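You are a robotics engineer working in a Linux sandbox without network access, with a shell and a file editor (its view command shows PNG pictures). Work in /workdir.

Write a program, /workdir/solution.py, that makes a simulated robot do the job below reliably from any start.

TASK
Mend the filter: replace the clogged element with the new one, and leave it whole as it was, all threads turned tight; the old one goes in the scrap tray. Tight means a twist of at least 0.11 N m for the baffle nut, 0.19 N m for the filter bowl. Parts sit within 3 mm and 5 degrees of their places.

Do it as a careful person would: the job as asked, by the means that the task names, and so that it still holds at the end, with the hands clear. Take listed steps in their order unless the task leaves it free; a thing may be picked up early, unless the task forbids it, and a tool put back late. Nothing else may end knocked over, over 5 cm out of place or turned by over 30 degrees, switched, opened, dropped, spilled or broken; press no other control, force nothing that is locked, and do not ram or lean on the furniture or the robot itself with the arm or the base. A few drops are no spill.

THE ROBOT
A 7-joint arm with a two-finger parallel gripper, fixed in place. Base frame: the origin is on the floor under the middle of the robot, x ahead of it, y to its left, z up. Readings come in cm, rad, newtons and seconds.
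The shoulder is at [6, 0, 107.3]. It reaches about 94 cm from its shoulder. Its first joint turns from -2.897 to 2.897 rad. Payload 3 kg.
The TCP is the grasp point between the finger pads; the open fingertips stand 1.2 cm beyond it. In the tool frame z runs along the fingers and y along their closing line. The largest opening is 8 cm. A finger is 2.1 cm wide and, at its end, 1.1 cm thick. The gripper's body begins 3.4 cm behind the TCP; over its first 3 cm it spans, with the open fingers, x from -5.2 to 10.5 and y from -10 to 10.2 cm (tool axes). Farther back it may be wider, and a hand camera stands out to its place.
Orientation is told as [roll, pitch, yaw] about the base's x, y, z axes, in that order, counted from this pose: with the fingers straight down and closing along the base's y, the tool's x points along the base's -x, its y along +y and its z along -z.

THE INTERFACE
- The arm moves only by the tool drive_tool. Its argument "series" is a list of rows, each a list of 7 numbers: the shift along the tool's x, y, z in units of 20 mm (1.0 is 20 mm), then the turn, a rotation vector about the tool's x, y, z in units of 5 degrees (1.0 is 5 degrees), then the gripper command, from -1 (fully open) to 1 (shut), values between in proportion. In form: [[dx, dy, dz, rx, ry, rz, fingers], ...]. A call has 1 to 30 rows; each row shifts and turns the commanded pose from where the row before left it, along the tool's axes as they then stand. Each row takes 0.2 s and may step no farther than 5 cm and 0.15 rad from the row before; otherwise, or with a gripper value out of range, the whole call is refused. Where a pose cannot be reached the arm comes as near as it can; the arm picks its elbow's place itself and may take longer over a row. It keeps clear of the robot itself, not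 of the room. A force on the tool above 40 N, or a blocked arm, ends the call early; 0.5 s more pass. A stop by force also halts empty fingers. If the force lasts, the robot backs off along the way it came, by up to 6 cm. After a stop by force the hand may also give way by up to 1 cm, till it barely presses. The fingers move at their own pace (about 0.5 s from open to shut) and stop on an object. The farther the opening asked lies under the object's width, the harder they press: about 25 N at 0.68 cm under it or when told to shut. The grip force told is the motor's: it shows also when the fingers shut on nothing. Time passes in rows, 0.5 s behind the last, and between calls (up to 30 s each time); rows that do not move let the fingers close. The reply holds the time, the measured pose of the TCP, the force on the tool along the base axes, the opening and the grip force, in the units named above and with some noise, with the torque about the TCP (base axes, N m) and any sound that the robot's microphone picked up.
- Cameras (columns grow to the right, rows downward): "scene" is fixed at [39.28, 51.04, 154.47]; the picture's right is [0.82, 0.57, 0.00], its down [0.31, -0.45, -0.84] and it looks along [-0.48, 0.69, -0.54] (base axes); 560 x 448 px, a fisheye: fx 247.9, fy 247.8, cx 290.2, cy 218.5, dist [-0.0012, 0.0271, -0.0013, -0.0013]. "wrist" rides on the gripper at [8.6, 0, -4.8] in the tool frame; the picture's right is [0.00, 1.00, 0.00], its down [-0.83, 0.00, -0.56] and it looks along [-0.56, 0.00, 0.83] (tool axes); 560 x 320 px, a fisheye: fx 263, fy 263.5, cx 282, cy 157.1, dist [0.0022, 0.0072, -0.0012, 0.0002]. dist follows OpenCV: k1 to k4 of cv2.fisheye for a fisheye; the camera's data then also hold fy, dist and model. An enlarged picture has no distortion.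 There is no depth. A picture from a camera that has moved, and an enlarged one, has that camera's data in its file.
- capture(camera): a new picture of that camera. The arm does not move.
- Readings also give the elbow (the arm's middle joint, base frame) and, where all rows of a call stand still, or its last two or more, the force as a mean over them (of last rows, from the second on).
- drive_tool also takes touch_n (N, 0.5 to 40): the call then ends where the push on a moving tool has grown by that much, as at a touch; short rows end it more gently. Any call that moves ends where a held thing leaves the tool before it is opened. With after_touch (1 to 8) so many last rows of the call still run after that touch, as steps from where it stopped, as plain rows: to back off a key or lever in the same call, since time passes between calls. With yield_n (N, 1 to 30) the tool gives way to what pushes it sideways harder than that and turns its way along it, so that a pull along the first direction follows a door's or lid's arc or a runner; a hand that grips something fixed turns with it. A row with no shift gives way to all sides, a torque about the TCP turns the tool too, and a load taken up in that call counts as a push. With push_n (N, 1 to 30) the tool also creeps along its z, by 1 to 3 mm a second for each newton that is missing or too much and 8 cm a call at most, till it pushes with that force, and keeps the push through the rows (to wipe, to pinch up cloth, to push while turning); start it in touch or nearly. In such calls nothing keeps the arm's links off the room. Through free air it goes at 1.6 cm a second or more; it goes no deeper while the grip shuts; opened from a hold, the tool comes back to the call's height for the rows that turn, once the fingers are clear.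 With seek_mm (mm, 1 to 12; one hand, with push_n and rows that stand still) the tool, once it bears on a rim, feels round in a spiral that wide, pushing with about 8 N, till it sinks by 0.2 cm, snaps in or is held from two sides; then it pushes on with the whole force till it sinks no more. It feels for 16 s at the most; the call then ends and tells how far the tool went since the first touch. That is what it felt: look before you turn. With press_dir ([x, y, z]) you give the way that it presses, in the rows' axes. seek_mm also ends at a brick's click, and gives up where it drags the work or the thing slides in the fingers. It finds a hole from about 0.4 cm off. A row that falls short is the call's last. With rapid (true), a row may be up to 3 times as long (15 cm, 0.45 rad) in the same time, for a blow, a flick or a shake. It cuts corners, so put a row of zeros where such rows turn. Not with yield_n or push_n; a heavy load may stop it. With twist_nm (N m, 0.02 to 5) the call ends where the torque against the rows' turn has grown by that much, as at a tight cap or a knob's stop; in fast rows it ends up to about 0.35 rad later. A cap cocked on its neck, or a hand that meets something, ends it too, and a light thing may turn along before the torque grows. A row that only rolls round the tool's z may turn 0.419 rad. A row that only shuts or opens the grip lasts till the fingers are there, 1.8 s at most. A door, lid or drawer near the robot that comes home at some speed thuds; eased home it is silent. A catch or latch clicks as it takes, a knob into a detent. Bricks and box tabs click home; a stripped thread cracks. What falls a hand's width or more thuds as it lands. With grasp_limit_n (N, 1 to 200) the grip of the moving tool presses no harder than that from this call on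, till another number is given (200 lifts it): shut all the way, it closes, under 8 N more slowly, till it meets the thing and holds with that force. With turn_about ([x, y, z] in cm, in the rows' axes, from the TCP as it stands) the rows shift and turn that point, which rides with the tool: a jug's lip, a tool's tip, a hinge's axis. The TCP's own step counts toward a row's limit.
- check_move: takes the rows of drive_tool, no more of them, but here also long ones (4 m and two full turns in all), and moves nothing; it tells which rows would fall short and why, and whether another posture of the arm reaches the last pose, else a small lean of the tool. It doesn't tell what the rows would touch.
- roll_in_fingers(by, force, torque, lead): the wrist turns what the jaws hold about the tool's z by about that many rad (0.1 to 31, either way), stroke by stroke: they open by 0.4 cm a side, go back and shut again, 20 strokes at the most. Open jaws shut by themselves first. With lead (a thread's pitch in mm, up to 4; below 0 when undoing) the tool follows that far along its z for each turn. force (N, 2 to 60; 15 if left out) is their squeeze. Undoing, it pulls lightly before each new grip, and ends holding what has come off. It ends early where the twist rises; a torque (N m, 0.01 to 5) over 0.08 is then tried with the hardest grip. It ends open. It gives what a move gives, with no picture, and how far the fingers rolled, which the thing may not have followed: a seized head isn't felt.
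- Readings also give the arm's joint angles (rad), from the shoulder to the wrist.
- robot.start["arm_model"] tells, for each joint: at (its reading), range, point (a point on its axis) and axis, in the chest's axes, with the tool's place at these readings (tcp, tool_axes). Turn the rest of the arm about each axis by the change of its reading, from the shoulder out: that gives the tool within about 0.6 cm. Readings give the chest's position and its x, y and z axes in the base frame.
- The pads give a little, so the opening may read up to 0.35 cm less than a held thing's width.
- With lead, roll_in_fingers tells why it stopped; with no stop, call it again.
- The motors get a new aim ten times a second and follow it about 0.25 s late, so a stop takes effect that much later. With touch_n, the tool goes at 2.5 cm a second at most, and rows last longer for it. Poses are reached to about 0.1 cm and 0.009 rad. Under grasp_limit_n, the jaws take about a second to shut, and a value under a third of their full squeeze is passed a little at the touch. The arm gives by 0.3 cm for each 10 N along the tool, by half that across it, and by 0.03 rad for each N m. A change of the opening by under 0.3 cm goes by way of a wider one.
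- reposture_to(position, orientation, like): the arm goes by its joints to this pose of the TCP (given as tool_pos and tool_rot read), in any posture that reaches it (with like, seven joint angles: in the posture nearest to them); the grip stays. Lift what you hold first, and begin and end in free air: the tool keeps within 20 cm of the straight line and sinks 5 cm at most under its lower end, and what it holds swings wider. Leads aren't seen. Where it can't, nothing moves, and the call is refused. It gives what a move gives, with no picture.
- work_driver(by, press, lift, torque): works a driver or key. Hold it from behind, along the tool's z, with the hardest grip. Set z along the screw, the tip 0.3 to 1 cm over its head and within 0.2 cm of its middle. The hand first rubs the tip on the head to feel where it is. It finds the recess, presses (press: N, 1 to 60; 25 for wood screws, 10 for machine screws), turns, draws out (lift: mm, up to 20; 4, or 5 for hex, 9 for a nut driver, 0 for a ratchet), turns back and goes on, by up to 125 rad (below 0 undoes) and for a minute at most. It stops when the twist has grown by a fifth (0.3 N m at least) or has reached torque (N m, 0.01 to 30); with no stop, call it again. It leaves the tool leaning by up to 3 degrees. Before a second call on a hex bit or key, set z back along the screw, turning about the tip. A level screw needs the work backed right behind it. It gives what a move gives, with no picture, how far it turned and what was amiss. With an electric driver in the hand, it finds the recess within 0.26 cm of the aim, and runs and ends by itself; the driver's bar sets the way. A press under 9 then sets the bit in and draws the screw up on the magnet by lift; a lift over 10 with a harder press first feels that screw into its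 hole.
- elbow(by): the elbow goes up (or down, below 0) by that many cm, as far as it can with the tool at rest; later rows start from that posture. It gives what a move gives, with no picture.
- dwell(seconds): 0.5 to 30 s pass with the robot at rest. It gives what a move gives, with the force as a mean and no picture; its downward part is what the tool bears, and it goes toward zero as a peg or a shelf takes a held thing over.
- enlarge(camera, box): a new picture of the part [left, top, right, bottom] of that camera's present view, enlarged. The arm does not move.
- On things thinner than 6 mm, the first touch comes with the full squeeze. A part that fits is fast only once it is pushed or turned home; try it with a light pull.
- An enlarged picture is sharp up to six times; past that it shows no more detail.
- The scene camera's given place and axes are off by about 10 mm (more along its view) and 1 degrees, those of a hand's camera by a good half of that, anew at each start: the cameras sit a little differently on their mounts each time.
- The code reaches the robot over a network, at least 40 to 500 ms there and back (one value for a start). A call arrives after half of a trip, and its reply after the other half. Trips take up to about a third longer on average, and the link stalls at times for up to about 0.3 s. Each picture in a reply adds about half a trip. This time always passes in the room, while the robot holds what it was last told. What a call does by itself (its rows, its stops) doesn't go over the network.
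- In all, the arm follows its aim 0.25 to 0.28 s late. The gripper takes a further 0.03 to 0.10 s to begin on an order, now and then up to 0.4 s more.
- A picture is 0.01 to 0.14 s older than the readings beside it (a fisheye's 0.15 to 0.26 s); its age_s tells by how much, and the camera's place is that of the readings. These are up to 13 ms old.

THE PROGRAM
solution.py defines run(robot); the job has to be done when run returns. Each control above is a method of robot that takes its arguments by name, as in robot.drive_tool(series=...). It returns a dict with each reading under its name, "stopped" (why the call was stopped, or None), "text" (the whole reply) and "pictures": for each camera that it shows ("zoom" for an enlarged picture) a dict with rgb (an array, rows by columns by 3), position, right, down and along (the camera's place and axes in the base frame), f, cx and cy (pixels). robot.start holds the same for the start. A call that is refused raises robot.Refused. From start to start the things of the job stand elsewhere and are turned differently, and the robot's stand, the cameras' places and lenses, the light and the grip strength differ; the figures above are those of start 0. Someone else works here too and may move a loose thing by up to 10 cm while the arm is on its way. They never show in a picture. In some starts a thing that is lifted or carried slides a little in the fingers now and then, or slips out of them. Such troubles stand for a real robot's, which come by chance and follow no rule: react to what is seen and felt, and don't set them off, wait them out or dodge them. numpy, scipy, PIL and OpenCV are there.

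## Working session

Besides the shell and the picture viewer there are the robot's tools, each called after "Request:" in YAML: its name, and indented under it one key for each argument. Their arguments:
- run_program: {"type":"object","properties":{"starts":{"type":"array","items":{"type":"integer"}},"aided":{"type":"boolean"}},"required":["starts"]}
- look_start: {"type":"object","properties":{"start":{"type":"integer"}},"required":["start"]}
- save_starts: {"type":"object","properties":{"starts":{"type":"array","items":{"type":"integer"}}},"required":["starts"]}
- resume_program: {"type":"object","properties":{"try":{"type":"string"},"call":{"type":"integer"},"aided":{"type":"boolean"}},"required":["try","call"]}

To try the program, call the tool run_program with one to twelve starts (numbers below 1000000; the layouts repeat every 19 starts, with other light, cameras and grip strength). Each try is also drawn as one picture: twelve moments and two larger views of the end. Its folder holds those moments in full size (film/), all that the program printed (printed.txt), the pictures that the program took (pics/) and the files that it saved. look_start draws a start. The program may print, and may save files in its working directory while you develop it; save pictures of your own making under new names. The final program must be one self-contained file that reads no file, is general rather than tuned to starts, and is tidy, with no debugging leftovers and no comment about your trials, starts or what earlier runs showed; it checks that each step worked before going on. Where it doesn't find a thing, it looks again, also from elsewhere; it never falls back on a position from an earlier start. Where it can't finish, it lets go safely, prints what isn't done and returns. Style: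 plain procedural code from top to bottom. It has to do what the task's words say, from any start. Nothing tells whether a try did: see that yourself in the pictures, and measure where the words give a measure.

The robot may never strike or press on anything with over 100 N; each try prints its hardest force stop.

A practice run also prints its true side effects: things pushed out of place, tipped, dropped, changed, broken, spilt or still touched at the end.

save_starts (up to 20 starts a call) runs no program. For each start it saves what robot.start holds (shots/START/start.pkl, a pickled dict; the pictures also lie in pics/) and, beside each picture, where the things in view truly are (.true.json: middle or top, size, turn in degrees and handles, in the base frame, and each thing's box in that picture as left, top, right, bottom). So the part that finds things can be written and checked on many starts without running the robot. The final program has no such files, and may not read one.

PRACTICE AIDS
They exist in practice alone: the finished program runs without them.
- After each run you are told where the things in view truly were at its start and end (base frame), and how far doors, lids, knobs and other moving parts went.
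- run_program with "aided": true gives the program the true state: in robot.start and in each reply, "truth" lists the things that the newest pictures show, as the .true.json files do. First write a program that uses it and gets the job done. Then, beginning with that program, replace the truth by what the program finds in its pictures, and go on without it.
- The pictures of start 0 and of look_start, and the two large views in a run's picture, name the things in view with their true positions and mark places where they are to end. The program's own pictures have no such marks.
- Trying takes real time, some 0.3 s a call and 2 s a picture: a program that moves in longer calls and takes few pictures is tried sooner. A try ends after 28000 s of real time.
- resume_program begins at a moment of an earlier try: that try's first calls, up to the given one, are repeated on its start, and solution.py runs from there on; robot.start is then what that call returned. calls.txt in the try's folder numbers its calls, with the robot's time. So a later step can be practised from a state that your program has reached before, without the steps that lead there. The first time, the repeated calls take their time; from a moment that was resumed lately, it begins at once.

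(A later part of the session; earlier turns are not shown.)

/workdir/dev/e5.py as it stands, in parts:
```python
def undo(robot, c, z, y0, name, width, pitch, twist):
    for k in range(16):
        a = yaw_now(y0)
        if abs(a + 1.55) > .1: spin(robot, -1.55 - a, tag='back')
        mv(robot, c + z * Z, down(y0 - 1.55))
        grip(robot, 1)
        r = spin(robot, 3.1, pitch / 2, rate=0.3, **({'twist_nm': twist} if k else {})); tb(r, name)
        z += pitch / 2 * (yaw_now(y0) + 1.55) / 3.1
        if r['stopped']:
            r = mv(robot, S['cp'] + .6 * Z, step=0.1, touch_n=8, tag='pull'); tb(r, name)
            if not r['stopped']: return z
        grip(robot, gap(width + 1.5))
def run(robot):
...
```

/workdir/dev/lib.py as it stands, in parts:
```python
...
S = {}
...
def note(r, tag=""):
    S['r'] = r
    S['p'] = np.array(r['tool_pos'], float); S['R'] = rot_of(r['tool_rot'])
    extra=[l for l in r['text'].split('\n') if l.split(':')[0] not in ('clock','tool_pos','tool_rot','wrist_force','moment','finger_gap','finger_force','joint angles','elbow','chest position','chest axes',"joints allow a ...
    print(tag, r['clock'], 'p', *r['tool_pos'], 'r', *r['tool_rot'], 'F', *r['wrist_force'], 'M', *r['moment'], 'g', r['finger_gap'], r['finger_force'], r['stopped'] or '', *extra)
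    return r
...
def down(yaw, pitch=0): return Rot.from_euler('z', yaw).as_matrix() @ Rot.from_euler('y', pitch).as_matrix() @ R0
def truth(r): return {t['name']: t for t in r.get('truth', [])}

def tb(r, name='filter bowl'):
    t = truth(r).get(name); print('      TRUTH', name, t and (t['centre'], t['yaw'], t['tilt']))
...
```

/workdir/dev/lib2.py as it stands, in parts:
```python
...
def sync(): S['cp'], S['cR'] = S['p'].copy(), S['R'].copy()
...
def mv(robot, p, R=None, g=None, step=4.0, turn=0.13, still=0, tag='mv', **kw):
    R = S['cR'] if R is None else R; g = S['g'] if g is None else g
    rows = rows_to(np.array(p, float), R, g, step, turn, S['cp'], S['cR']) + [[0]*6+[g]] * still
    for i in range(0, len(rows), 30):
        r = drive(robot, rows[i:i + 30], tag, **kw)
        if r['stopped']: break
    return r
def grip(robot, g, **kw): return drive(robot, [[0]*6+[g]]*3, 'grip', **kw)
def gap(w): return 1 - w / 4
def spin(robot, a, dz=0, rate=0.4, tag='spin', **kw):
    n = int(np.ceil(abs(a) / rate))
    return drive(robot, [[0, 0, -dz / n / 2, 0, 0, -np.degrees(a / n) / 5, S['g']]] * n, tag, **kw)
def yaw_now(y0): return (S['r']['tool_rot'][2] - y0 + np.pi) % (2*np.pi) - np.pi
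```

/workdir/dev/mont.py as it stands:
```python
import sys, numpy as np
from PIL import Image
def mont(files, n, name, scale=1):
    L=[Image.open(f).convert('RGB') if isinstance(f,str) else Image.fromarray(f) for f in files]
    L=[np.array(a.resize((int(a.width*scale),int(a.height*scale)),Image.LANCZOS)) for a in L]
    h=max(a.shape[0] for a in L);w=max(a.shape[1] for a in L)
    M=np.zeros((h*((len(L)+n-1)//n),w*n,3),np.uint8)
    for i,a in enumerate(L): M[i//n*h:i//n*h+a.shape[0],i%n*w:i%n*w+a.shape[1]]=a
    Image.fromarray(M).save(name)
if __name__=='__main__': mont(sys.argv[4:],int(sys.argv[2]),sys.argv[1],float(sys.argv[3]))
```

```bash
cd /workdir; d=$(ls -d runs/* | tail -1); grep -v "^back\|^grip.* 0\.[0-9]  mean" $d/log.txt | cut -c1-200; python3 dev/mont.py /tmp/m.png 3 1 $(ls $d/pics/*.png | grep -v 000_)
```

```text
 0.0 p 42.33 23.72 109.18 r 0.0 0.0 0.0 F -0.3 -0.3 0.1 M -0.04 0.01 -0.03 g 7.97 0.0 
mv 2.6 p 45.39 52.2 98.0 r 0.0 0.002 0.784 F 0.2 -0.5 -0.3 M 0.01 -0.04 0.02 g 7.97 0.1 
mv 4.6 p 45.41 52.27 86.01 r 0.0 0.002 0.784 F -0.1 -0.1 0.5 M 0.01 0.01 -0.03 g 7.97 0.1 
mv 7.2 p 45.32 52.27 85.96 r 0.0 0.0 -0.761 F 0.6 0.0 0.0 M -0.02 0.04 -0.04 g 7.97 0.1 
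grip 8.8 p 45.31 52.26 85.96 r 0.0 0.0 -0.761 F 0.2 0.5 -1.0 M -0.03 0.0 0.03 g 4.91 36.4  mean force: [-0.23, -0.03, 0.21]
spin 11.8 p 45.21 52.39 86.06 r 0.0 0.0 2.344 F -0.1 3.2 -1.7 M 0.01 -0.02 0.01 g 4.91 37.0 
      TRUTH filter bowl ([45.3, 52.3, 84.3], 133.0, 0)
mv 16.6 p 45.27 52.25 86.1 r 0.001 0.0 -0.763 F 0.1 -1.1 0.1 M -0.01 0.02 -0.01 g 6.44 0.1 
grip 18.2 p 45.3 52.27 86.09 r 0.001 0.0 -0.763 F 0.5 -0.8 -0.3 M 0.01 0.0 -0.04 g 4.92 36.7  mean force: [0.27, 0.0, 0.03]
spin 21.1 p 45.21 52.4 86.21 r 0.002 0.0 2.342 F -1.0 2.5 -0.9 M -0.01 0.02 0.04 g 4.92 37.1 
      TRUTH filter bowl ([45.3, 52.3, 84.4], -49.0, 0)
mv 26.0 p 45.28 52.27 86.19 r 0.002 0.003 -0.764 F 0.1 0.0 -1.0 M 0.0 0.0 0.03 g 6.46 0.0 
grip 27.6 p 45.3 52.29 86.19 r 0.002 0.003 -0.764 F -0.2 0.1 0.5 M 0.03 -0.01 -0.01 g 4.85 37.3  mean force: [-0.02, 0.31, -0.11]
spin 30.5 p 45.22 52.36 86.29 r 0.002 0.002 2.347 F -0.8 2.7 0.5 M -0.05 -0.02 0.03 g 4.85 37.1 
      TRUTH filter bowl ([45.3, 52.3, 84.5], 129.0, 0)
mv 35.6 p 45.25 52.26 86.32 r 0.0 0.0 -0.766 F 0.9 0.2 0.0 M -0.02 -0.02 -0.05 g 6.48 0.0 
grip 37.1 p 45.28 52.3 86.32 r 0.0 0.0 -0.762 F -0.3 -0.5 0.2 M 0.04 0.01 0.04 g 4.84 37.5  mean force: [0.14, 0.26, 0.1]
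spin 40.1 p 45.24 52.36 86.42 r 0.0 0.0 2.344 F -0.6 2.3 -0.5 M 0.01 0.0 -0.02 g 4.84 36.9 
      TRUTH filter bowl ([45.3, 52.3, 84.6], -53.0, 0)
mv 45.0 p 45.26 52.36 86.42 r 0.0 0.002 -0.764 F -0.5 -0.4 0.1 M 0.01 -0.01 0.01 g 6.54 0.1 
grip 46.5 p 45.3 52.28 86.44 r 0.0 0.002 -0.764 F 0.9 0.2 -0.1 M 0.01 0.02 0.04 g 4.83 37.0  mean force: [0.0, 0.08, 0.08]
spin 49.5 p 45.22 52.35 86.57 r 0.0 0.002 2.345 F -4.1 -0.1 1.1 M 0.0 0.01 0.03 g 4.83 37.1 
      TRUTH filter bowl ([45.3, 52.3, 84.7], 125.0, 0)
mv 54.3 p 45.34 52.23 86.46 r 0.0 0.003 -0.759 F -0.2 0.0 -0.8 M 0.07 0.0 0.01 g 6.5 0.0 
grip 55.9 p 45.33 52.24 86.45 r 0.002 0.003 -0.759 F 2.4 2.2 -1.7 M -0.02 0.02 0.05 g 4.82 37.8  mean force: [1.99, 1.53, -0.2]
spin 58.8 p 45.18 52.4 86.56 r 0.002 0.002 2.341 F -3.0 4.0 0.2 M -0.04 -0.07 -0.06 g 4.82 37.6 
      TRUTH filter bowl ([45.3, 52.3, 84.8], -58.0, 0)
mv 64.1 p 45.29 52.27 86.67 r 0.0 0.003 -0.764 F 0.2 -0.3 0.4 M 0.01 -0.02 -0.03 g 6.52 0.0 
grip 65.6 p 45.29 52.29 86.67 r 0.0 0.004 -0.761 F -0.1 0.7 -0.4 M 0.01 0.01 0.03 g 4.83 37.2  mean force: [-0.13, 0.13, -0.12]
spin 68.6 p 45.27 52.28 86.77 r -0.002 -0.007 2.346 F -0.9 2.4 -1.1 M 0.1 0.04 0.04 g 4.83 37.2 
      TRUTH filter bowl ([45.3, 52.3, 84.9], 120.0, 1)
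mv 73.3 p 45.23 52.29 86.78 r 0.0 0.0 -0.764 F 0.3 -0.1 0.4 M -0.02 -0.01 -0.03 g 6.54 0.1 
grip 74.9 p 45.22 52.29 86.77 r 0.0 0.002 -0.758 F -0.2 0.8 0.3 M 0.0 0.02 0.01 g 4.86 36.7  mean force: [-0.03, 0.2, 0.02]
spin 77.8 p 45.26 52.33 86.84 r 0.0 0.0 2.346 F -0.1 -0.6 0.3 M 0.01 0.01 0.04 g 4.86 37.0 
      TRUTH filter bowl ([45.3, 52.3, 84.9], -61.0, 0)
mv 82.7 p 45.24 52.37 86.92 r -0.002 0.002 -0.761 F 0.4 0.6 0.6 M 0.0 -0.01 -0.01 g 6.54 0.1 
grip 84.3 p 45.26 52.34 86.91 r -0.002 0.002 -0.761 F 0.4 0.0 -0.4 M -0.02 -0.01 0.03 g 4.84 36.7  mean force: [0.02, 0.2, -0.06]
spin 87.2 p 45.25 52.29 86.99 r -0.002 0.0 2.346 F 0.2 0.2 0.0 M -0.03 -0.01 0.0 g 4.84 36.2 
      TRUTH filter bowl ([45.3, 52.3, 84.9], 117.0, 0)
mv 92.1 p 45.26 52.27 87.0 r 0.0 -0.004 -0.758 F -0.3 0.2 0.2 M -0.03 0.03 0.02 g 6.45 0.0 
grip 93.7 p 45.27 52.28 87.0 r 0.0 -0.004 -0.758 F 1.0 0.5 -0.2 M 0.01 0.04 0.0 g 4.87 37.4  mean force: [-0.06, 0.03, -0.01]
spin 96.6 p 45.27 52.33 87.06 r 0.0 0.0 2.349 F 0.4 0.1 0.6 M 0.02 0.04 -0.01 g 4.87 36.4 
      TRUTH filter bowl ([45.3, 52.3, 84.9], -65.0, 0)
mv 101.5 p 45.26 52.29 87.06 r 0.002 0.0 -0.758 F 0.2 -0.1 0.8 M -0.02 0.03 -0.02 g 6.49 0.1 
grip 103.4 p 45.25 52.29 87.08 r 0.0 0.0 -0.758 F 0.0 0.2 -0.1 M -0.01 -0.02 -0.04 g 4.87 36.5  mean force: [-0.18, -0.07, 0.12]
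spin 106.4 p 45.27 52.31 87.11 r 0.0 -0.002 2.344 F -1.2 -0.2 0.4 M 0.02 0.0 -0.03 g 4.87 36.5 
      TRUTH filter bowl ([45.3, 52.3, 84.9], 113.0, 0)
mv 111.0 p 45.26 52.37 87.21 r 0.002 0.0 -0.759 F 1.0 -0.3 0.6 M -0.03 -0.02 -0.03 g 6.46 0.1 
grip 112.6 p 45.26 52.37 87.21 r 0.002 0.0 -0.759 F 0.1 0.8 0.4 M -0.03 0.02 0.04 g 4.86 36.6  mean force: [-0.11, -0.16, 0.04]
spin 115.5 p 45.29 52.27 87.26 r -0.002 0.0 2.347 F -0.1 0.4 -0.3 M 0.02 0.02 0.01 g 4.86 36.9 
      TRUTH filter bowl ([45.3, 52.3, 84.9], -69.0, 0)
mv 120.4 p 45.26 52.38 87.32 r 0.002 0.0 -0.756 F 0.8 0.2 0.1 M 0.0 -0.02 -0.02 g 6.45 0.2 
grip 122.0 p 45.26 52.38 87.31 r 0.002 0.0 -0.756 F 0.3 0.6 0.1 M 0.0 -0.01 0.02 g 4.82 36.7  mean force: [0.03, 0.04, 0.03]
spin 125.0 p 45.33 52.34 87.37 r 0.002 0.002 2.344 F -0.4 0.0 0.9 M -0.02 0.0 0.02 g 4.82 36.9 
      TRUTH filter bowl ([45.3, 52.4, 84.9], 108.0, 0)
mv 129.9 p 45.31 52.28 87.43 r 0.0 0.002 -0.756 F -0.3 1.4 0.4 M 0.01 0.02 0.03 g 6.57 0.1 
grip 131.4 p 45.3 52.28 87.42 r 0.0 0.002 -0.756 F 0.4 -0.5 0.0 M 0.0 0.01 -0.02 g 4.85 36.8  mean force: [0.05, -0.05, -0.01]
spin 134.4 p 45.28 52.35 87.5 r 0.0 0.0 2.348 F -0.3 1.3 -0.1 M 0.04 0.06 0.01 g 4.85 36.9 
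      TRUTH filter bowl ([45.3, 52.3, 84.9], -74.0, 0)
mv 139.3 p 45.25 52.32 87.54 r 0.0 0.002 -0.757 F 1.1 0.0 0.3 M 0.0 0.01 -0.02 g 6.53 0.1 
grip 140.8 p 45.24 52.32 87.53 r 0.0 0.002 -0.757 F 0.0 -0.7 0.4 M 0.02 0.05 -0.02 g 4.81 36.7  mean force: [-0.11, -0.27, -0.17]
spin 143.8 p 45.3 52.3 87.61 r -0.002 0.004 2.346 F 0.3 1.1 1.2 M 0.0 0.04 0.02 g 4.81 37.2 
      TRUTH filter bowl ([45.3, 52.3, 84.9], 104.0, 0)
mv 148.8 p 45.29 52.34 87.68 r 0.001 0.0 -0.752 F -0.1 -0.3 -0.2 M 0.0 -0.03 -0.01 g 6.5 0.1 
grip 150.3 p 45.28 52.3 87.66 r 0.002 0.0 -0.754 F -0.8 0.6 0.2 M 0.03 0.01 0.02 g 4.79 36.7  mean force: [-0.36, 0.1, 0.01]
spin 153.3 p 45.29 52.28 87.72 r 0.003 -0.002 2.349 F 0.0 1.1 0.0 M 0.05 0.04 -0.01 g 4.79 37.1 
      TRUTH filter bowl ([45.3, 52.3, 84.9], -79.0, 0)Traceback (most recent call last):
  File "/workdir/dev/mont.py", line 10, in <module>
    if __name__=='__main__': mont(sys.argv[4:],int(sys.argv[2]),sys.argv[1],float(sys.argv[3]))
                             ~~~~^^^^^^^^^^^^^^^^^^^^^^^^^^^^^^^^^^^^^^^^^^^^^^^^^^^^^^^^^^^^^^
  File "/workdir/dev/mont.py", line 6, in mont
    h=max(a.shape[0] for a in L);w=max(a.shape[1] for a in L)
ValueError: max() iterable argument is empty
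```

View /tmp/m.png

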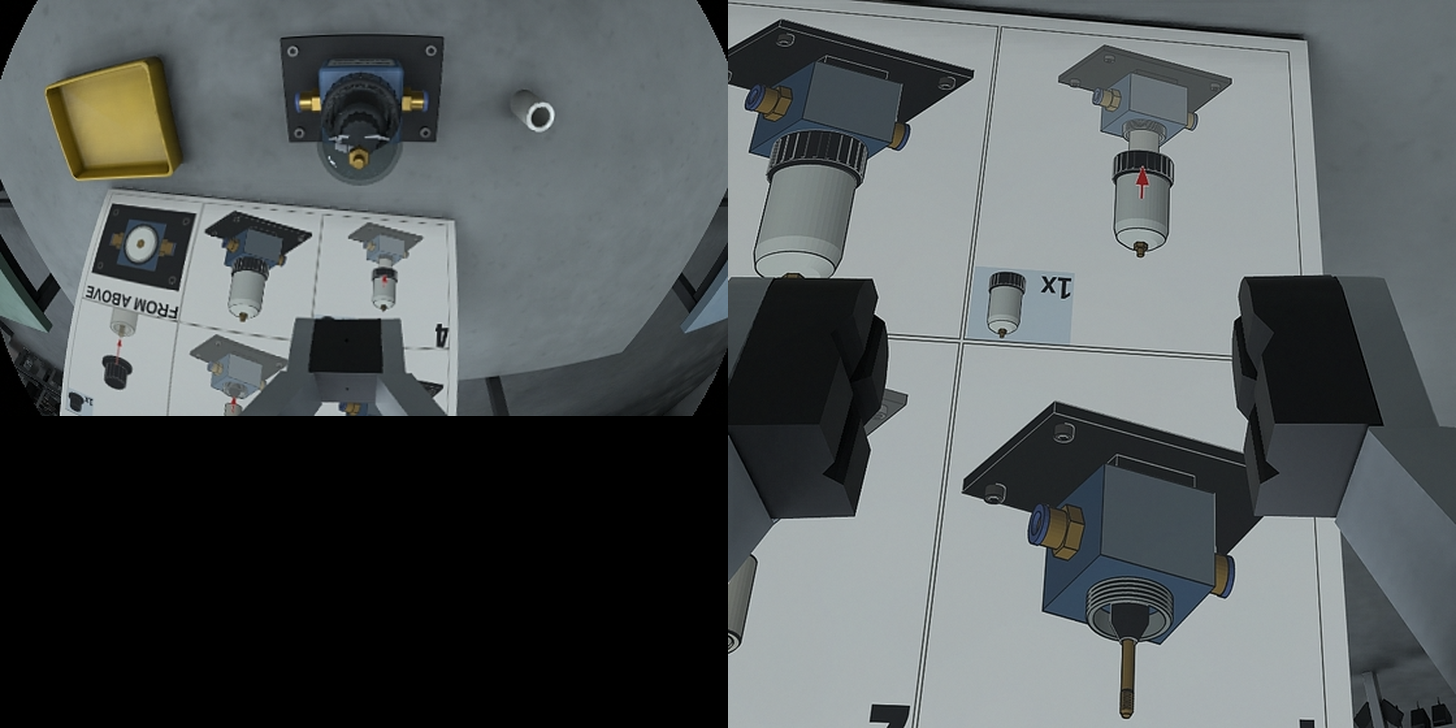

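```bash
cd /workdir; python3 - <<'EOF'
s=open('dev/e5.py').read()
a=s.index('def undo'); b=s.index('def run')
s='''def undo(robot, c, z, y0, name, width, pitch, twist):
    for k in range(20):
        a = yaw_now(y0)
        if abs(a + 1.55) > .1: spin(robot, -1.55 - a, tag='back')
        mv(robot, c + z * Z, down(y0 - 1.55), tag='back')
        grip(robot, 1)
        r = spin(robot, 3.1, pitch / 2, rate=0.3, **({'twist_nm': twist} if k else {}))
        z += pitch / 2 * (yaw_now(y0) + 1.55) / 3.1
        r = mv(robot, S['cp'] + .5 * Z, step=0.1, touch_n=5, tag='pull'); tb(r, name)
        if not r['stopped']: return z
        grip(robot, gap(width + 1.5))
'''+s[b:]
open('dev/e5.py','w').write(s)
EOF
cat dev/lib.py dev/lib2.py dev/e5.py > solution.py
```

```text
(no output)
```

Request:
run_program:
  starts: [3]
  aided: true

```text
start 3: the program ran to its end; ended at 244 s after 139 calls; force stops 0; side effects: air baffle is still touched; picture: runs/008_start3/film.png
truly, at the start (base frame, cm): new element middle [30.9, 56.3, 76.0], turned -117.0 degrees; baffle nut middle [45.3, 52.3, 84.5], turned -45.0 degrees; filter bowl middle [45.3, 52.3, 84.2], turned -45.0 degrees; clogged element middle [45.3, 52.3, 81.6], turned -45.0 degrees; scrap tray top [65.1, 33.9, 74.5], turned -45.0 degrees; scrap tray middle [65.1, 33.9, 75.5], turned -45.0 degrees
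truly, at the end (base frame, cm): new element middle [30.9, 56.3, 76.0], turned -117.0 degrees; baffle nut middle [45.2, 52.2, 88.1], turned 22.0 degrees; filter bowl middle [40.9, 36.7, 78.6], turned 33.0 degrees; clogged element middle [45.3, 52.3, 81.6], turned -45.0 degrees; scrap tray top [65.1, 33.9, 74.5], turned -45.0 degrees; scrap tray middle [65.1, 33.9, 75.5], turned -45.0 degrees; leaflet middle [65.5, 81.7, 87.3], turned -39.0 degrees
```

```bash
cd /workdir; d=$(ls -d runs/* | tail -1); grep -v "^back\|^grip\|^spin" $d/log.txt | cut -c1-170; grep "^grip" $d/log.txt | tail -3;  python3 dev/mont.py /tmp/m.png 3 1 $(ls $d/pics/*.png | grep -v 000_)
```

```text
 0.0 p 42.33 23.72 109.18 r 0.0 0.0 0.0 F -0.3 -0.3 0.1 M -0.04 0.01 -0.03 g 7.97 0.0 
mv 3.1 p 45.48 52.15 98.04 r 0.004 0.0 0.784 F 0.4 -0.5 -0.7 M 0.01 -0.02 0.02 g 7.97 0.1 
mv 5.0 p 45.43 52.17 86.09 r 0.004 0.0 0.784 F -0.1 -0.3 0.3 M 0.02 0.01 -0.03 g 7.97 0.1 
pull 14.3 p 45.22 52.38 86.01 r 0.0 0.002 2.346 F 0.5 0.0 0.1 M -0.04 0.05 -0.01 g 4.9 36.7 stopped in row 4: the force on the tool changed by as much as was asked; the c
      TRUTH filter bowl ([45.3, 52.3, 84.3], 133.0, 0)
pull 25.2 p 45.21 52.37 86.28 r 0.002 -0.002 2.338 F -3.9 2.9 0.6 M -0.02 -0.01 0.02 g 4.88 37.0 stopped in row 4: the force on the tool changed by as much as was asked; 
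      TRUTH filter bowl ([45.3, 52.3, 84.4], -49.0, 0)
pull 36.8 p 45.13 52.45 86.36 r -0.002 -0.001 2.339 F 0.8 -0.5 -0.9 M -0.04 0.02 0.05 g 4.86 36.9 stopped in row 5: the force on the tool changed by as much as was asked;
      TRUTH filter bowl ([45.3, 52.3, 84.5], 129.0, 0)
pull 47.7 p 45.18 52.4 86.48 r 0.0 -0.001 2.342 F -0.6 2.3 -0.9 M -0.02 -0.01 -0.01 g 4.86 37.3 stopped in row 4: the force on the tool changed by as much as was asked; t
      TRUTH filter bowl ([45.3, 52.3, 84.6], -53.0, 0)
pull 58.6 p 45.08 52.49 86.49 r -0.002 0.0 2.34 F 0.7 0.3 -0.6 M -0.07 -0.02 0.08 g 4.83 36.7 stopped in row 4: the force on the tool changed by as much as was asked; the
      TRUTH filter bowl ([45.3, 52.3, 84.7], 125.0, 0)
pull 69.5 p 45.17 52.4 86.6 r 0.004 0.0 2.344 F -0.2 2.2 -1.2 M -0.01 0.01 -0.02 g 4.84 37.1 stopped in row 3: the force on the tool changed by as much as was asked; the 
      TRUTH filter bowl ([45.3, 52.3, 84.8], -56.0, 0)
pull 80.8 p 45.41 52.26 87.26 r -0.005 -0.004 2.325 F 0.0 0.2 -0.1 M -0.03 0.0 0.0 g 4.83 36.8 
      TRUTH filter bowl ([45.6, 52.1, 85.5], 121.0, 1)
mv 83.0 p 45.42 52.09 93.64 r -0.005 -0.004 2.323 F -0.6 -0.1 -0.6 M 0.04 0.0 -0.01 g 4.83 37.3 
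      TRUTH filter bowl ([45.6, 51.9, 91.8], 121.0, 1)
mv 86.8 p 41.11 36.63 93.62 r -0.002 -0.002 0.775 F 0.1 -0.6 -1.1 M -0.03 -0.05 0.01 g 4.83 36.9 
      TRUTH filter bowl ([40.9, 36.5, 91.8], 33.0, 1)
mv 88.2 p 40.9 36.83 82.14 r 0.002 -0.005 0.775 F -0.4 -0.4 -0.5 M -0.01 -0.01 0.03 g 4.83 36.5 
      TRUTH filter bowl ([40.8, 36.7, 80.1], 33.0, 1)
mv 90.6 p 41.0 36.78 80.67 r 0.002 -0.003 0.775 F -0.7 0.1 0.5 M -0.04 0.03 0.01 g 4.83 36.5 stopped in row 7: the force on the tool changed by as much as was asked; the 
      TRUTH filter bowl ([40.8, 36.6, 78.6], 33.0, 1)
      TRUTH filter bowl ([40.9, 36.7, 78.6], 33.0, 0)
mv 94.1 p 41.03 36.6 94.1 r 0.003 -0.005 0.775 F 0.2 0.0 0.1 M -0.03 0.01 -0.03 g 8.01 0.0 
mv 96.2 p 45.38 52.3 94.0 r 0.0 0.0 0.775 F -0.3 0.4 -0.3 M 0.01 0.01 -0.01 g 8.01 0.1 
mv 98.3 p 45.32 52.2 85.2 r 0.004 -0.003 0.775 F -0.6 -0.7 0.3 M 0.01 0.01 -0.02 g 8.01 0.1 
pull 107.4 p 45.15 52.41 85.27 r 0.002 -0.002 2.335 F -0.3 1.9 -0.7 M 0.0 0.05 0.03 g 2.33 36.8 stopped in row 3: the force on the tool changed by as much as was asked; t
      TRUTH baffle nut ([45.3, 52.3, 84.6], 133.0, 0)
pull 118.3 p 45.08 52.51 85.29 r 0.005 -0.003 2.346 F 1.3 0.4 -0.7 M -0.04 0.0 0.04 g 2.32 36.6 stopped in row 4: the force on the tool changed by as much as was asked; t
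      TRUTH baffle nut ([45.3, 52.3, 84.6], -49.0, 0)
pull 129.3 p 45.21 52.36 85.34 r -0.002 -0.002 2.342 F -0.5 2.9 0.5 M -0.01 0.0 0.01 g 2.31 37.2 stopped in row 4: the force on the tool changed by as much as was asked; 
      TRUTH baffle nut ([45.3, 52.3, 84.7], 128.0, 0)
pull 140.5 p 45.18 52.42 85.43 r 0.005 -0.003 2.341 F -2.9 0.0 -0.1 M -0.03 -0.01 -0.04 g 2.32 37.1 stopped in row 4: the force on the tool changed by as much as was aske
      TRUTH baffle nut ([45.3, 52.3, 84.7], -53.0, 0)
pull 151.7 p 45.09 52.52 85.54 r -0.005 -0.005 2.339 F -0.5 0.2 -0.2 M -0.03 -0.06 0.02 g 2.28 37.2 stopped in row 5: the force on the tool changed by as much as was aske
      TRUTH baffle nut ([45.3, 52.3, 84.8], 122.0, 0)
pull 162.6 p 45.18 52.39 85.5 r 0.002 -0.004 2.34 F -0.6 2.8 -0.2 M 0.02 0.0 -0.02 g 2.31 36.8 stopped in row 4: the force on the tool changed by as much as was asked; th
      TRUTH baffle nut ([45.3, 52.3, 84.8], -60.0, 0)
pull 173.5 p 45.16 52.41 85.54 r -0.002 0.0 2.34 F 0.2 0.5 0.3 M -0.04 0.01 0.02 g 2.29 36.4 stopped in row 4: the force on the tool changed by as much as was asked; the 
      TRUTH baffle nut ([45.3, 52.3, 84.9], 119.0, 0)
pull 184.7 p 45.24 52.34 85.67 r -0.004 0.002 2.342 F -1.1 0.6 1.1 M 0.0 -0.03 0.03 g 2.32 36.7 stopped in row 5: the force on the tool changed by as much as was asked; t
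      TRUTH baffle nut ([45.3, 52.3, 84.9], -63.0, 0)
pull 195.4 p 45.18 52.42 85.64 r 0.002 -0.002 2.337 F -0.2 4.9 0.3 M -0.02 0.01 0.01 g 2.3 37.0 stopped in row 3: the force on the tool changed by as much as was asked; t
      TRUTH baffle nut ([45.3, 52.3, 85.0], 116.0, 0)
pull 207.1 p 45.08 52.51 85.66 r 0.002 -0.005 2.333 F -1.6 1.2 0.2 M -0.04 -0.02 -0.02 g 2.29 36.6 stopped in row 3: the force on the tool changed by as much as was asked
      TRUTH baffle nut ([45.3, 52.3, 85.0], -65.0, 0)
pull 218.1 p 45.21 52.36 85.72 r 0.003 -0.002 2.347 F -0.4 2.6 0.1 M 0.0 0.02 -0.03 g 2.3 36.8 stopped in row 4: the force on the tool changed by as much as was asked; th
      TRUTH baffle nut ([45.3, 52.3, 85.1], 114.0, 0)
pull 229.2 p 45.11 52.49 85.82 r 0.0 -0.007 2.335 F -0.2 0.0 -0.5 M -0.02 -0.01 0.06 g 2.31 37.2 stopped in row 5: the force on the tool changed by as much as was asked; 
      TRUTH baffle nut ([45.3, 52.3, 85.1], -67.0, 0)
pull 240.4 p 45.29 52.25 86.25 r 0.0 0.0 2.335 F 0.2 -0.1 0.0 M 0.01 -0.01 0.01 g 2.37 36.9 
      TRUTH baffle nut ([45.4, 52.2, 85.6], 111.0, 0)
mv 241.7 p 45.33 52.35 88.79 r 0.002 0.0 2.335 F 0.8 0.2 -0.7 M 0.01 0.06 0.02 g 2.36 37.0 
      TRUTH baffle nut ([45.4, 52.3, 88.1], 111.0, 0)
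grip 224.5 p 45.42 52.17 85.76 r 0.002 0.003 -0.777 F -1.4 -2.4 0.6 M -0.04 -0.02 -0.01 g 2.32 37.3  mean force: [-1.41, -1.46, 0.47]
grip 230.8 p 45.11 52.49 85.82 r 0.0 -0.007 2.333 F 0.9 -0.8 0.2 M -0.01 0.01 0.04 g 4.01 0.1  mean force: [-0.17, -0.16, -0.09]
grip 235.7 p 45.34 52.25 85.83 r -0.001 0.004 -0.766 F -0.4 -1.4 0.9 M -0.02 -0.01 0.01 g 2.36 37.3  mean force: [-0.41, -0.49, 0.11]
```

View /tmp/m.png

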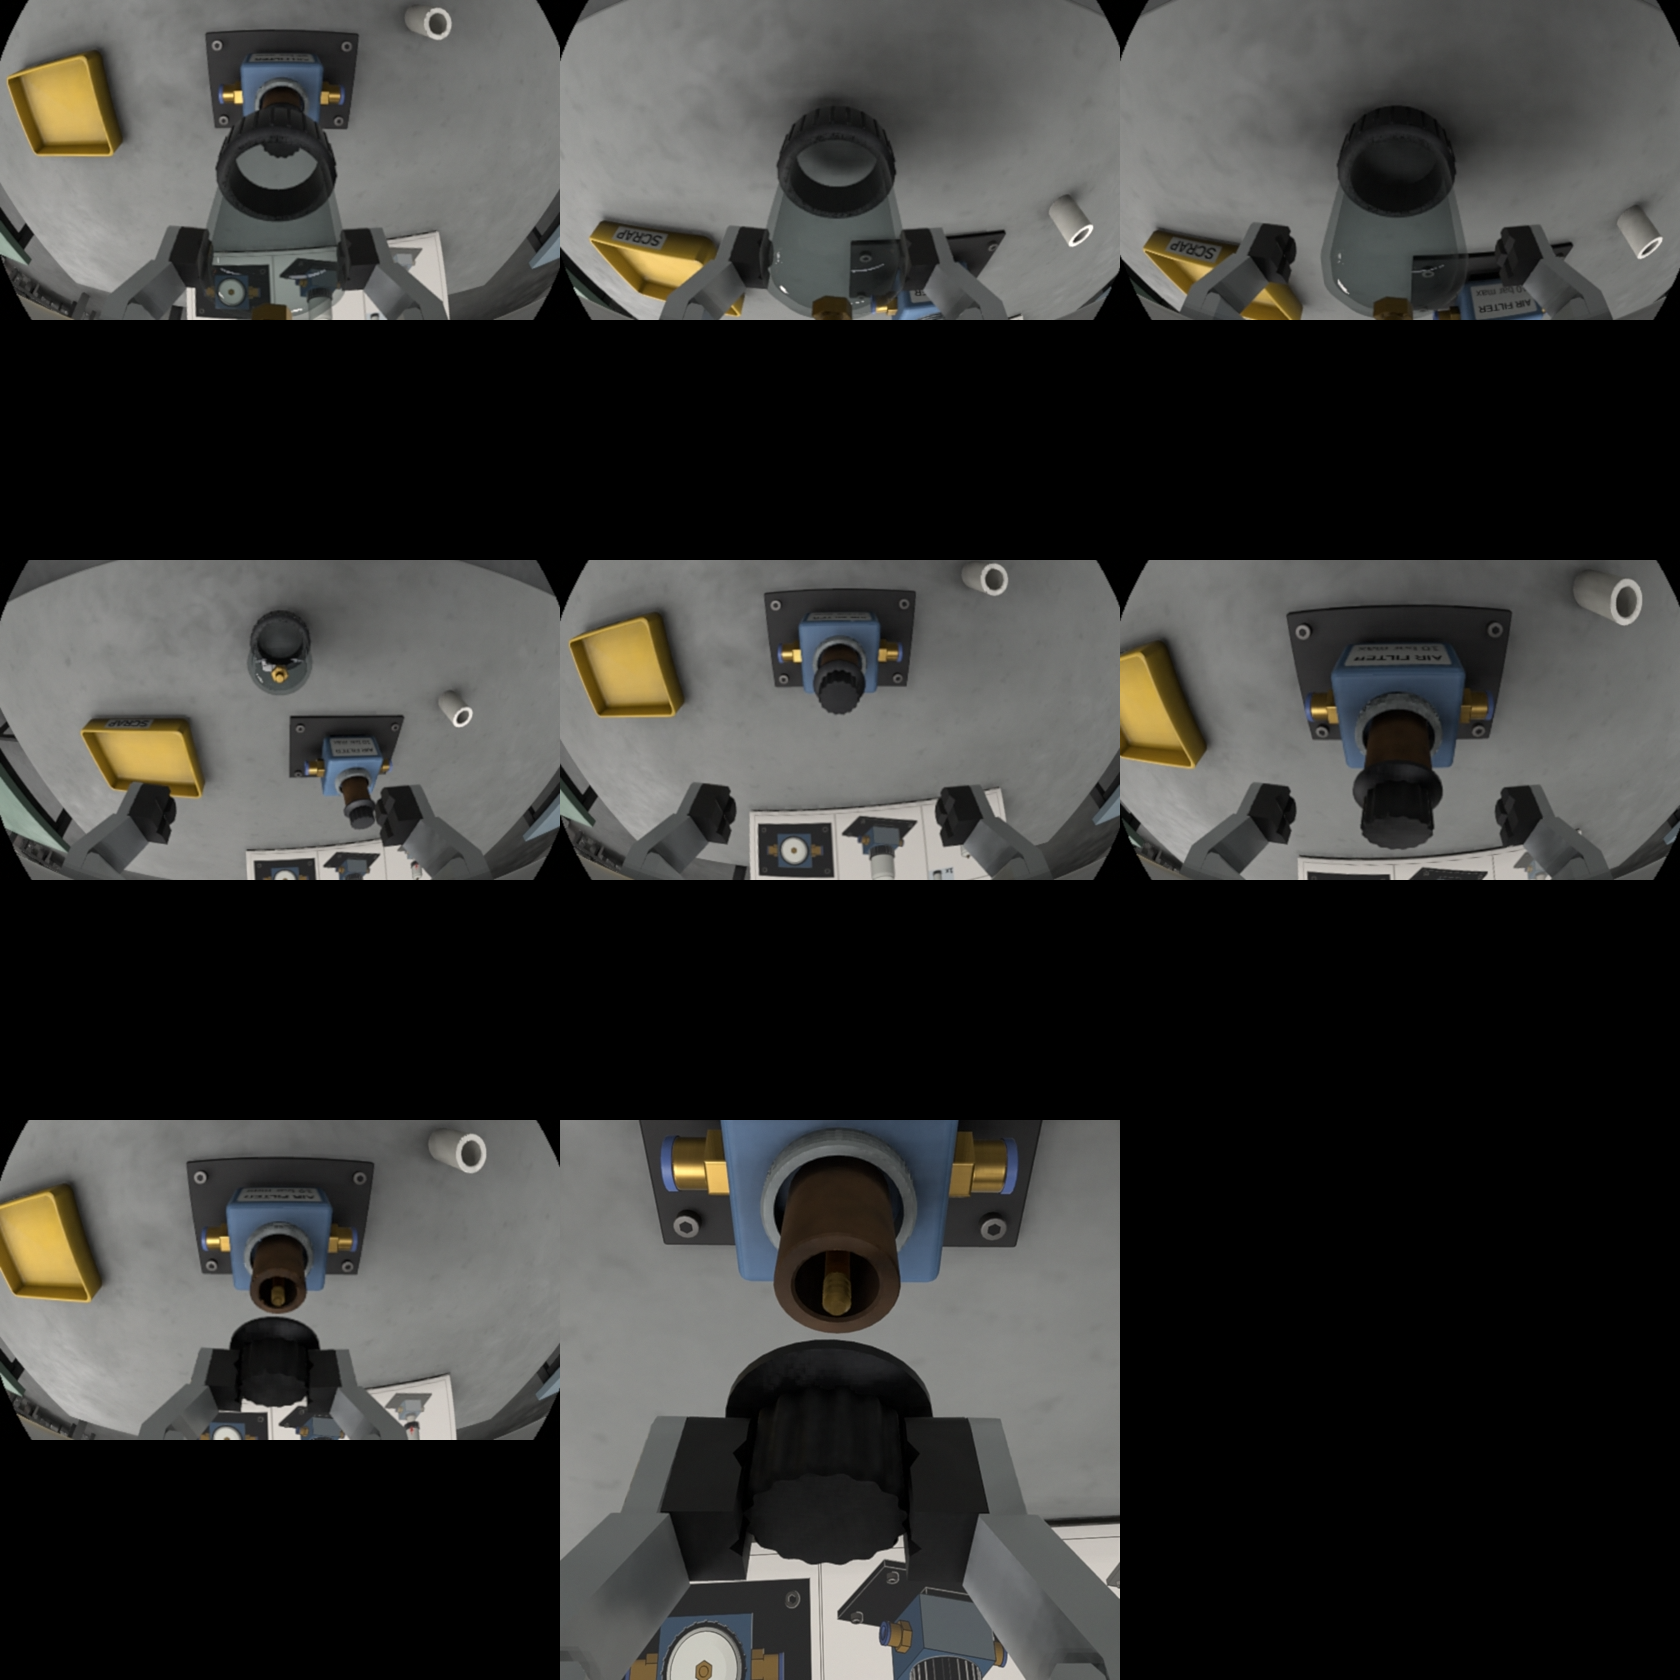

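```bash
cd /workdir; tail -3 runs/008_start3/calls.txt; sed -i "s/r\['stopped'\] or ''/(r['stopped'] or '')[:60]/" dev/lib.py; cat >> dev/lib2.py <<'EOF'
def settle(robot, p, R=None, tol=0.05):
    for i in range(5):
        e = np.array(p) - S['p']
        if np.linalg.norm(e[:2]) < tol and abs(e[2]) < .1: break
        mv(robot, S['cp'] + e * (1 if i == 0 else .7), tag='settle')
EOF
cat > dev/e6.py <<'EOF'
def run(robot):
    r = note(robot.start); sync(); S['g'] = 1
    c = np.array([45.255, 52.326, 0]); y0 = np.radians(45)
    u = np.array([np.cos(y0), np.sin(y0), 0]); v = np.array([-u[1], u[0], 0])
    N = 'baffle nut'
    b = c - 4 * u + 22 * v
    mv(robot, b + 89 * Z, down(y0)); r = mv(robot, b + 77 * Z); tb(r, N)
    r = mv(robot, b + 74.5 * Z, step=.3, touch_n=3); tb(r, N)
    r = grip(robot, 0); tb(r, N)
    mv(robot, b + 84 * Z); robot.capture(camera='wrist'); mv(robot, b + 90 * Z)
    N = 'clogged element'
    mv(robot, c + 90 * Z); robot.capture(camera='wrist')
    mv(robot, c + 82.8 * Z, step=2); r = grip(robot, 1); tb(r, N)
    r = mv(robot, c + 88.8 * Z, step=1); tb(r, N); robot.capture(camera='wrist')
    t = np.array([65.1, 33.9, 0])
    mv(robot, t + 88.8 * Z); mv(robot, t + 79 * Z); r = mv(robot, t + 76 * Z, step=.3, touch_n=3); tb(r, N)
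    r = grip(robot, gap(4.5)); tb(r, N)
    mv(robot, t + 92 * Z); mv(robot, c + 92 * Z); robot.capture(camera='wrist'); robot.enlarge(camera='wrist', box=[220, 40, 340, 200])
    N = 'new element'; e = np.array([30.9, 56.3, 0])
    mv(robot, e + 90 * Z, down(y0 - .9)); mv(robot, e + 77.2 * Z); r = grip(robot, 1); tb(r, N)
    r = mv(robot, e + 89 * Z); tb(r, N)
    r = mv(robot, c + 89 * Z, down(y0)); tb(r, N); robot.capture(camera='wrist')
    r = mv(robot, c + 81 * Z, step=.4, touch_n=4); tb(r, N)
    r = grip(robot, gap(4.5)); tb(r, N)
    mv(robot, c + 90 * Z); robot.capture(camera='wrist')
    N = 'baffle nut'
    mv(robot, b + 90 * Z); r = robot.capture(camera='wrist'); tb(r, N)
    b = np.array(truth(r)[N]['centre']); b[2] = 0
    mv(robot, b + 78 * Z); settle(robot, b + 78 * Z); mv(robot, b + 75.65 * Z); r = grip(robot, 1); tb(r, N)
    mv(robot, b + 88 * Z); r = mv(robot, c + 88 * Z, down(y0 + 1.55)); tb(r, N)
    mv(robot, c + 86.8 * Z); settle(robot, c + 86.8 * Z); r = robot.capture(camera='wrist'); tb(r, N)
EOF
cat dev/lib.py dev/lib2.py dev/e6.py > solution.py
```

```text
137 243.5 s drive_tool
138 243.7 s capture
139 244.0 s enlarge
```

Request:
resume_program:
  try: "runs/008_start3"
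  call: 137
  aided: true

```text
start 3: the program ran to its end; ended at 302 s after 45 calls; force stops 0; side effects: none; picture: runs/009_start3/film.png
truly, at the start (base frame, cm): new element middle [30.9, 56.3, 76.0], turned -117.0 degrees; baffle nut middle [45.3, 52.3, 84.5], turned -45.0 degrees; filter bowl middle [45.3, 52.3, 84.2], turned -45.0 degrees; clogged element middle [45.3, 52.3, 81.6], turned -45.0 degrees; scrap tray top [65.1, 33.9, 74.5], turned -45.0 degrees; scrap tray middle [65.1, 33.9, 75.5], turned -45.0 degrees
truly, at the end (base frame, cm): new element middle [45.3, 52.3, 81.6], turned -67.0 degrees; filter bowl middle [40.8, 37.0, 78.6], turned 32.0 degrees; clogged element middle [65.1, 33.9, 76.5], turned -45.0 degrees; scrap tray top [65.1, 33.9, 74.5], turned -45.0 degrees; scrap tray middle [65.1, 33.9, 75.5], turned -45.0 degrees; leaflet middle [65.5, 81.7, 87.3], turned -39.0 degrees
```

```bash
cd /workdir; d=$(ls -d runs/* | tail -1); grep -B1 "TRUTH\|settle" $d/log.txt | grep -v "^--" | cut -c1-130; tail -1 $d/calls.txt;  python3 dev/mont.py /tmp/m.png 3 1 $(ls $d/pics/*.png | grep -v 000_ | tail -9)
```

```text
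mv 241.9 p 26.93 65.04 77.07 r -0.004 -0.002 0.787 F -0.1 0.0 -0.9 M -0.02 -0.01 -0.01 g 2.32 37.1 
      TRUTH baffle nut ([26.9, 64.9, 76.3], 22.0, 0)
mv 243.9 p 26.91 65.02 75.76 r -0.004 -0.002 0.787 F 0.0 -0.1 -0.1 M 0.04 -0.03 -0.01 g 2.32 36.6 stopped in row 7: the force on t
      TRUTH baffle nut ([26.8, 64.9, 75.0], 22.0, 0)
grip 245.5 p 26.83 64.95 75.74 r -0.004 -0.002 0.787 F 0.3 0.6 -0.7 M -0.03 0.02 0.03 g 4.03 0.1  mean force: [0.03, 0.19, 0.27]
      TRUTH baffle nut ([26.8, 64.9, 74.9], 22.0, 0)
grip 253.8 p 45.15 52.14 82.73 r -0.003 0.0 0.787 F 1.3 -0.2 -0.1 M 0.04 0.01 0.01 g 2.7 36.5  mean force: [0.29, 0.24, 0.03]
      TRUTH clogged element ([45.3, 52.3, 81.6], -45.0, 0)
mv 255.8 p 45.17 52.18 88.68 r -0.003 0.0 0.787 F 0.1 -0.6 -0.4 M -0.02 0.01 -0.03 g 2.7 36.6 
      TRUTH clogged element ([45.3, 52.3, 87.6], -45.0, 0)
mv 261.7 p 64.97 33.73 77.62 r -0.002 0.0 0.78 F -0.1 0.4 -0.3 M 0.03 -0.04 0.02 g 2.7 36.9 stopped in row 6: the force on the too
      TRUTH clogged element ([65.1, 33.9, 76.5], -45.0, 0)
grip 263.3 p 64.98 33.72 77.62 r -0.002 0.0 0.78 F 0.5 -0.4 0.0 M 0.01 -0.01 0.03 g 4.51 0.1  mean force: [-0.02, 0.17, 0.01]
      TRUTH clogged element ([65.1, 33.9, 76.5], -45.0, 0)
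grip 273.3 p 30.71 56.09 77.37 r -0.002 0.0 -0.11 F -0.5 0.0 -0.6 M -0.01 0.0 0.02 g 2.67 37.2  mean force: [-0.02, 0.03, -0.05]
      TRUTH new element ([31.0, 56.1, 76.0], -116.0, 0)
mv 274.6 p 30.89 56.3 89.03 r -0.004 0.0 -0.11 F 0.1 0.7 -0.1 M 0.04 -0.02 0.03 g 2.67 37.1 
      TRUTH new element ([31.1, 56.3, 87.7], -115.0, 0)
mv 276.8 p 45.28 52.33 89.25 r -0.002 -0.001 0.782 F 0.8 -0.4 0.2 M -0.02 -0.03 -0.03 g 2.67 36.8 
      TRUTH new element ([45.4, 52.5, 87.9], -64.0, 0)
mv 280.9 p 45.21 52.32 84.03 r -0.002 0.0 0.793 F -1.3 -0.8 1.3 M -0.02 0.02 -0.02 g 2.64 37.1 stopped in row 15: the force on the
      TRUTH new element ([45.4, 52.5, 82.7], -63.0, 1)
grip 282.4 p 45.18 52.41 84.04 r -0.002 0.0 0.793 F -0.4 -0.7 0.0 M 0.0 -0.04 -0.02 g 4.43 0.1  mean force: [-0.27, 0.3, 0.13]
      TRUTH new element ([45.3, 52.3, 81.6], -67.0, 0)
mv 285.9 p 27.03 65.1 90.17 r -0.001 0.0 0.789 F -0.1 0.1 -0.5 M -0.01 0.04 0.0 g 4.43 0.0 
      TRUTH baffle nut ([26.8, 64.9, 74.9], 22.0, 0)
mv 288.1 p 26.91 65.05 78.04 r 0.0 0.0 0.791 F 0.1 0.4 0.4 M -0.04 0.01 0.0 g 4.43 0.1 
settle 289.1 p 26.84 64.84 78.01 r 0.0 0.0 0.791 F -0.1 1.1 0.2 M 0.04 0.0 0.0 g 4.43 0.0 
settle 290.0 p 26.78 64.95 77.88 r 0.0 0.0 0.791 F -0.6 -0.9 -0.5 M 0.03 -0.01 0.0 g 4.43 0.2 
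settle 291.0 p 26.72 64.9 78.02 r 0.0 0.0 0.791 F 0.5 0.7 -0.6 M 0.0 -0.02 0.05 g 4.43 0.0 
settle 291.9 p 26.77 64.84 78.04 r 0.0 0.0 0.791 F 0.2 -0.6 -0.4 M 0.02 0.03 0.0 g 4.43 0.1 
settle 292.9 p 26.77 64.84 78.04 r 0.0 0.0 0.791 F 0.2 -0.3 -0.8 M 0.0 0.01 -0.01 g 4.43 0.1 
grip 295.4 p 26.76 65.05 75.49 r 0.0 0.0 0.79 F 0.0 0.2 0.2 M 0.0 0.0 0.0 g 0.0 29.0  mean force: [-0.03, 0.08, 0.24]
      TRUTH baffle nut ([34.6, 71.2, 74.9], 20.0, 0)
mv 300.3 p 45.3 52.2 87.98 r 0.002 -0.002 2.336 F -0.4 0.0 1.4 M 0.01 -0.01 0.03 g 0.0 28.9 
      TRUTH baffle nut ([34.6, 71.2, 74.9], 20.0, 0)
mv 301.2 p 45.25 52.35 86.75 r 0.003 0.0 2.333 F -0.5 -0.2 -0.5 M 0.01 -0.02 -0.03 g 0.0 28.4 
      TRUTH baffle nut None
182 301.5 s capture
```

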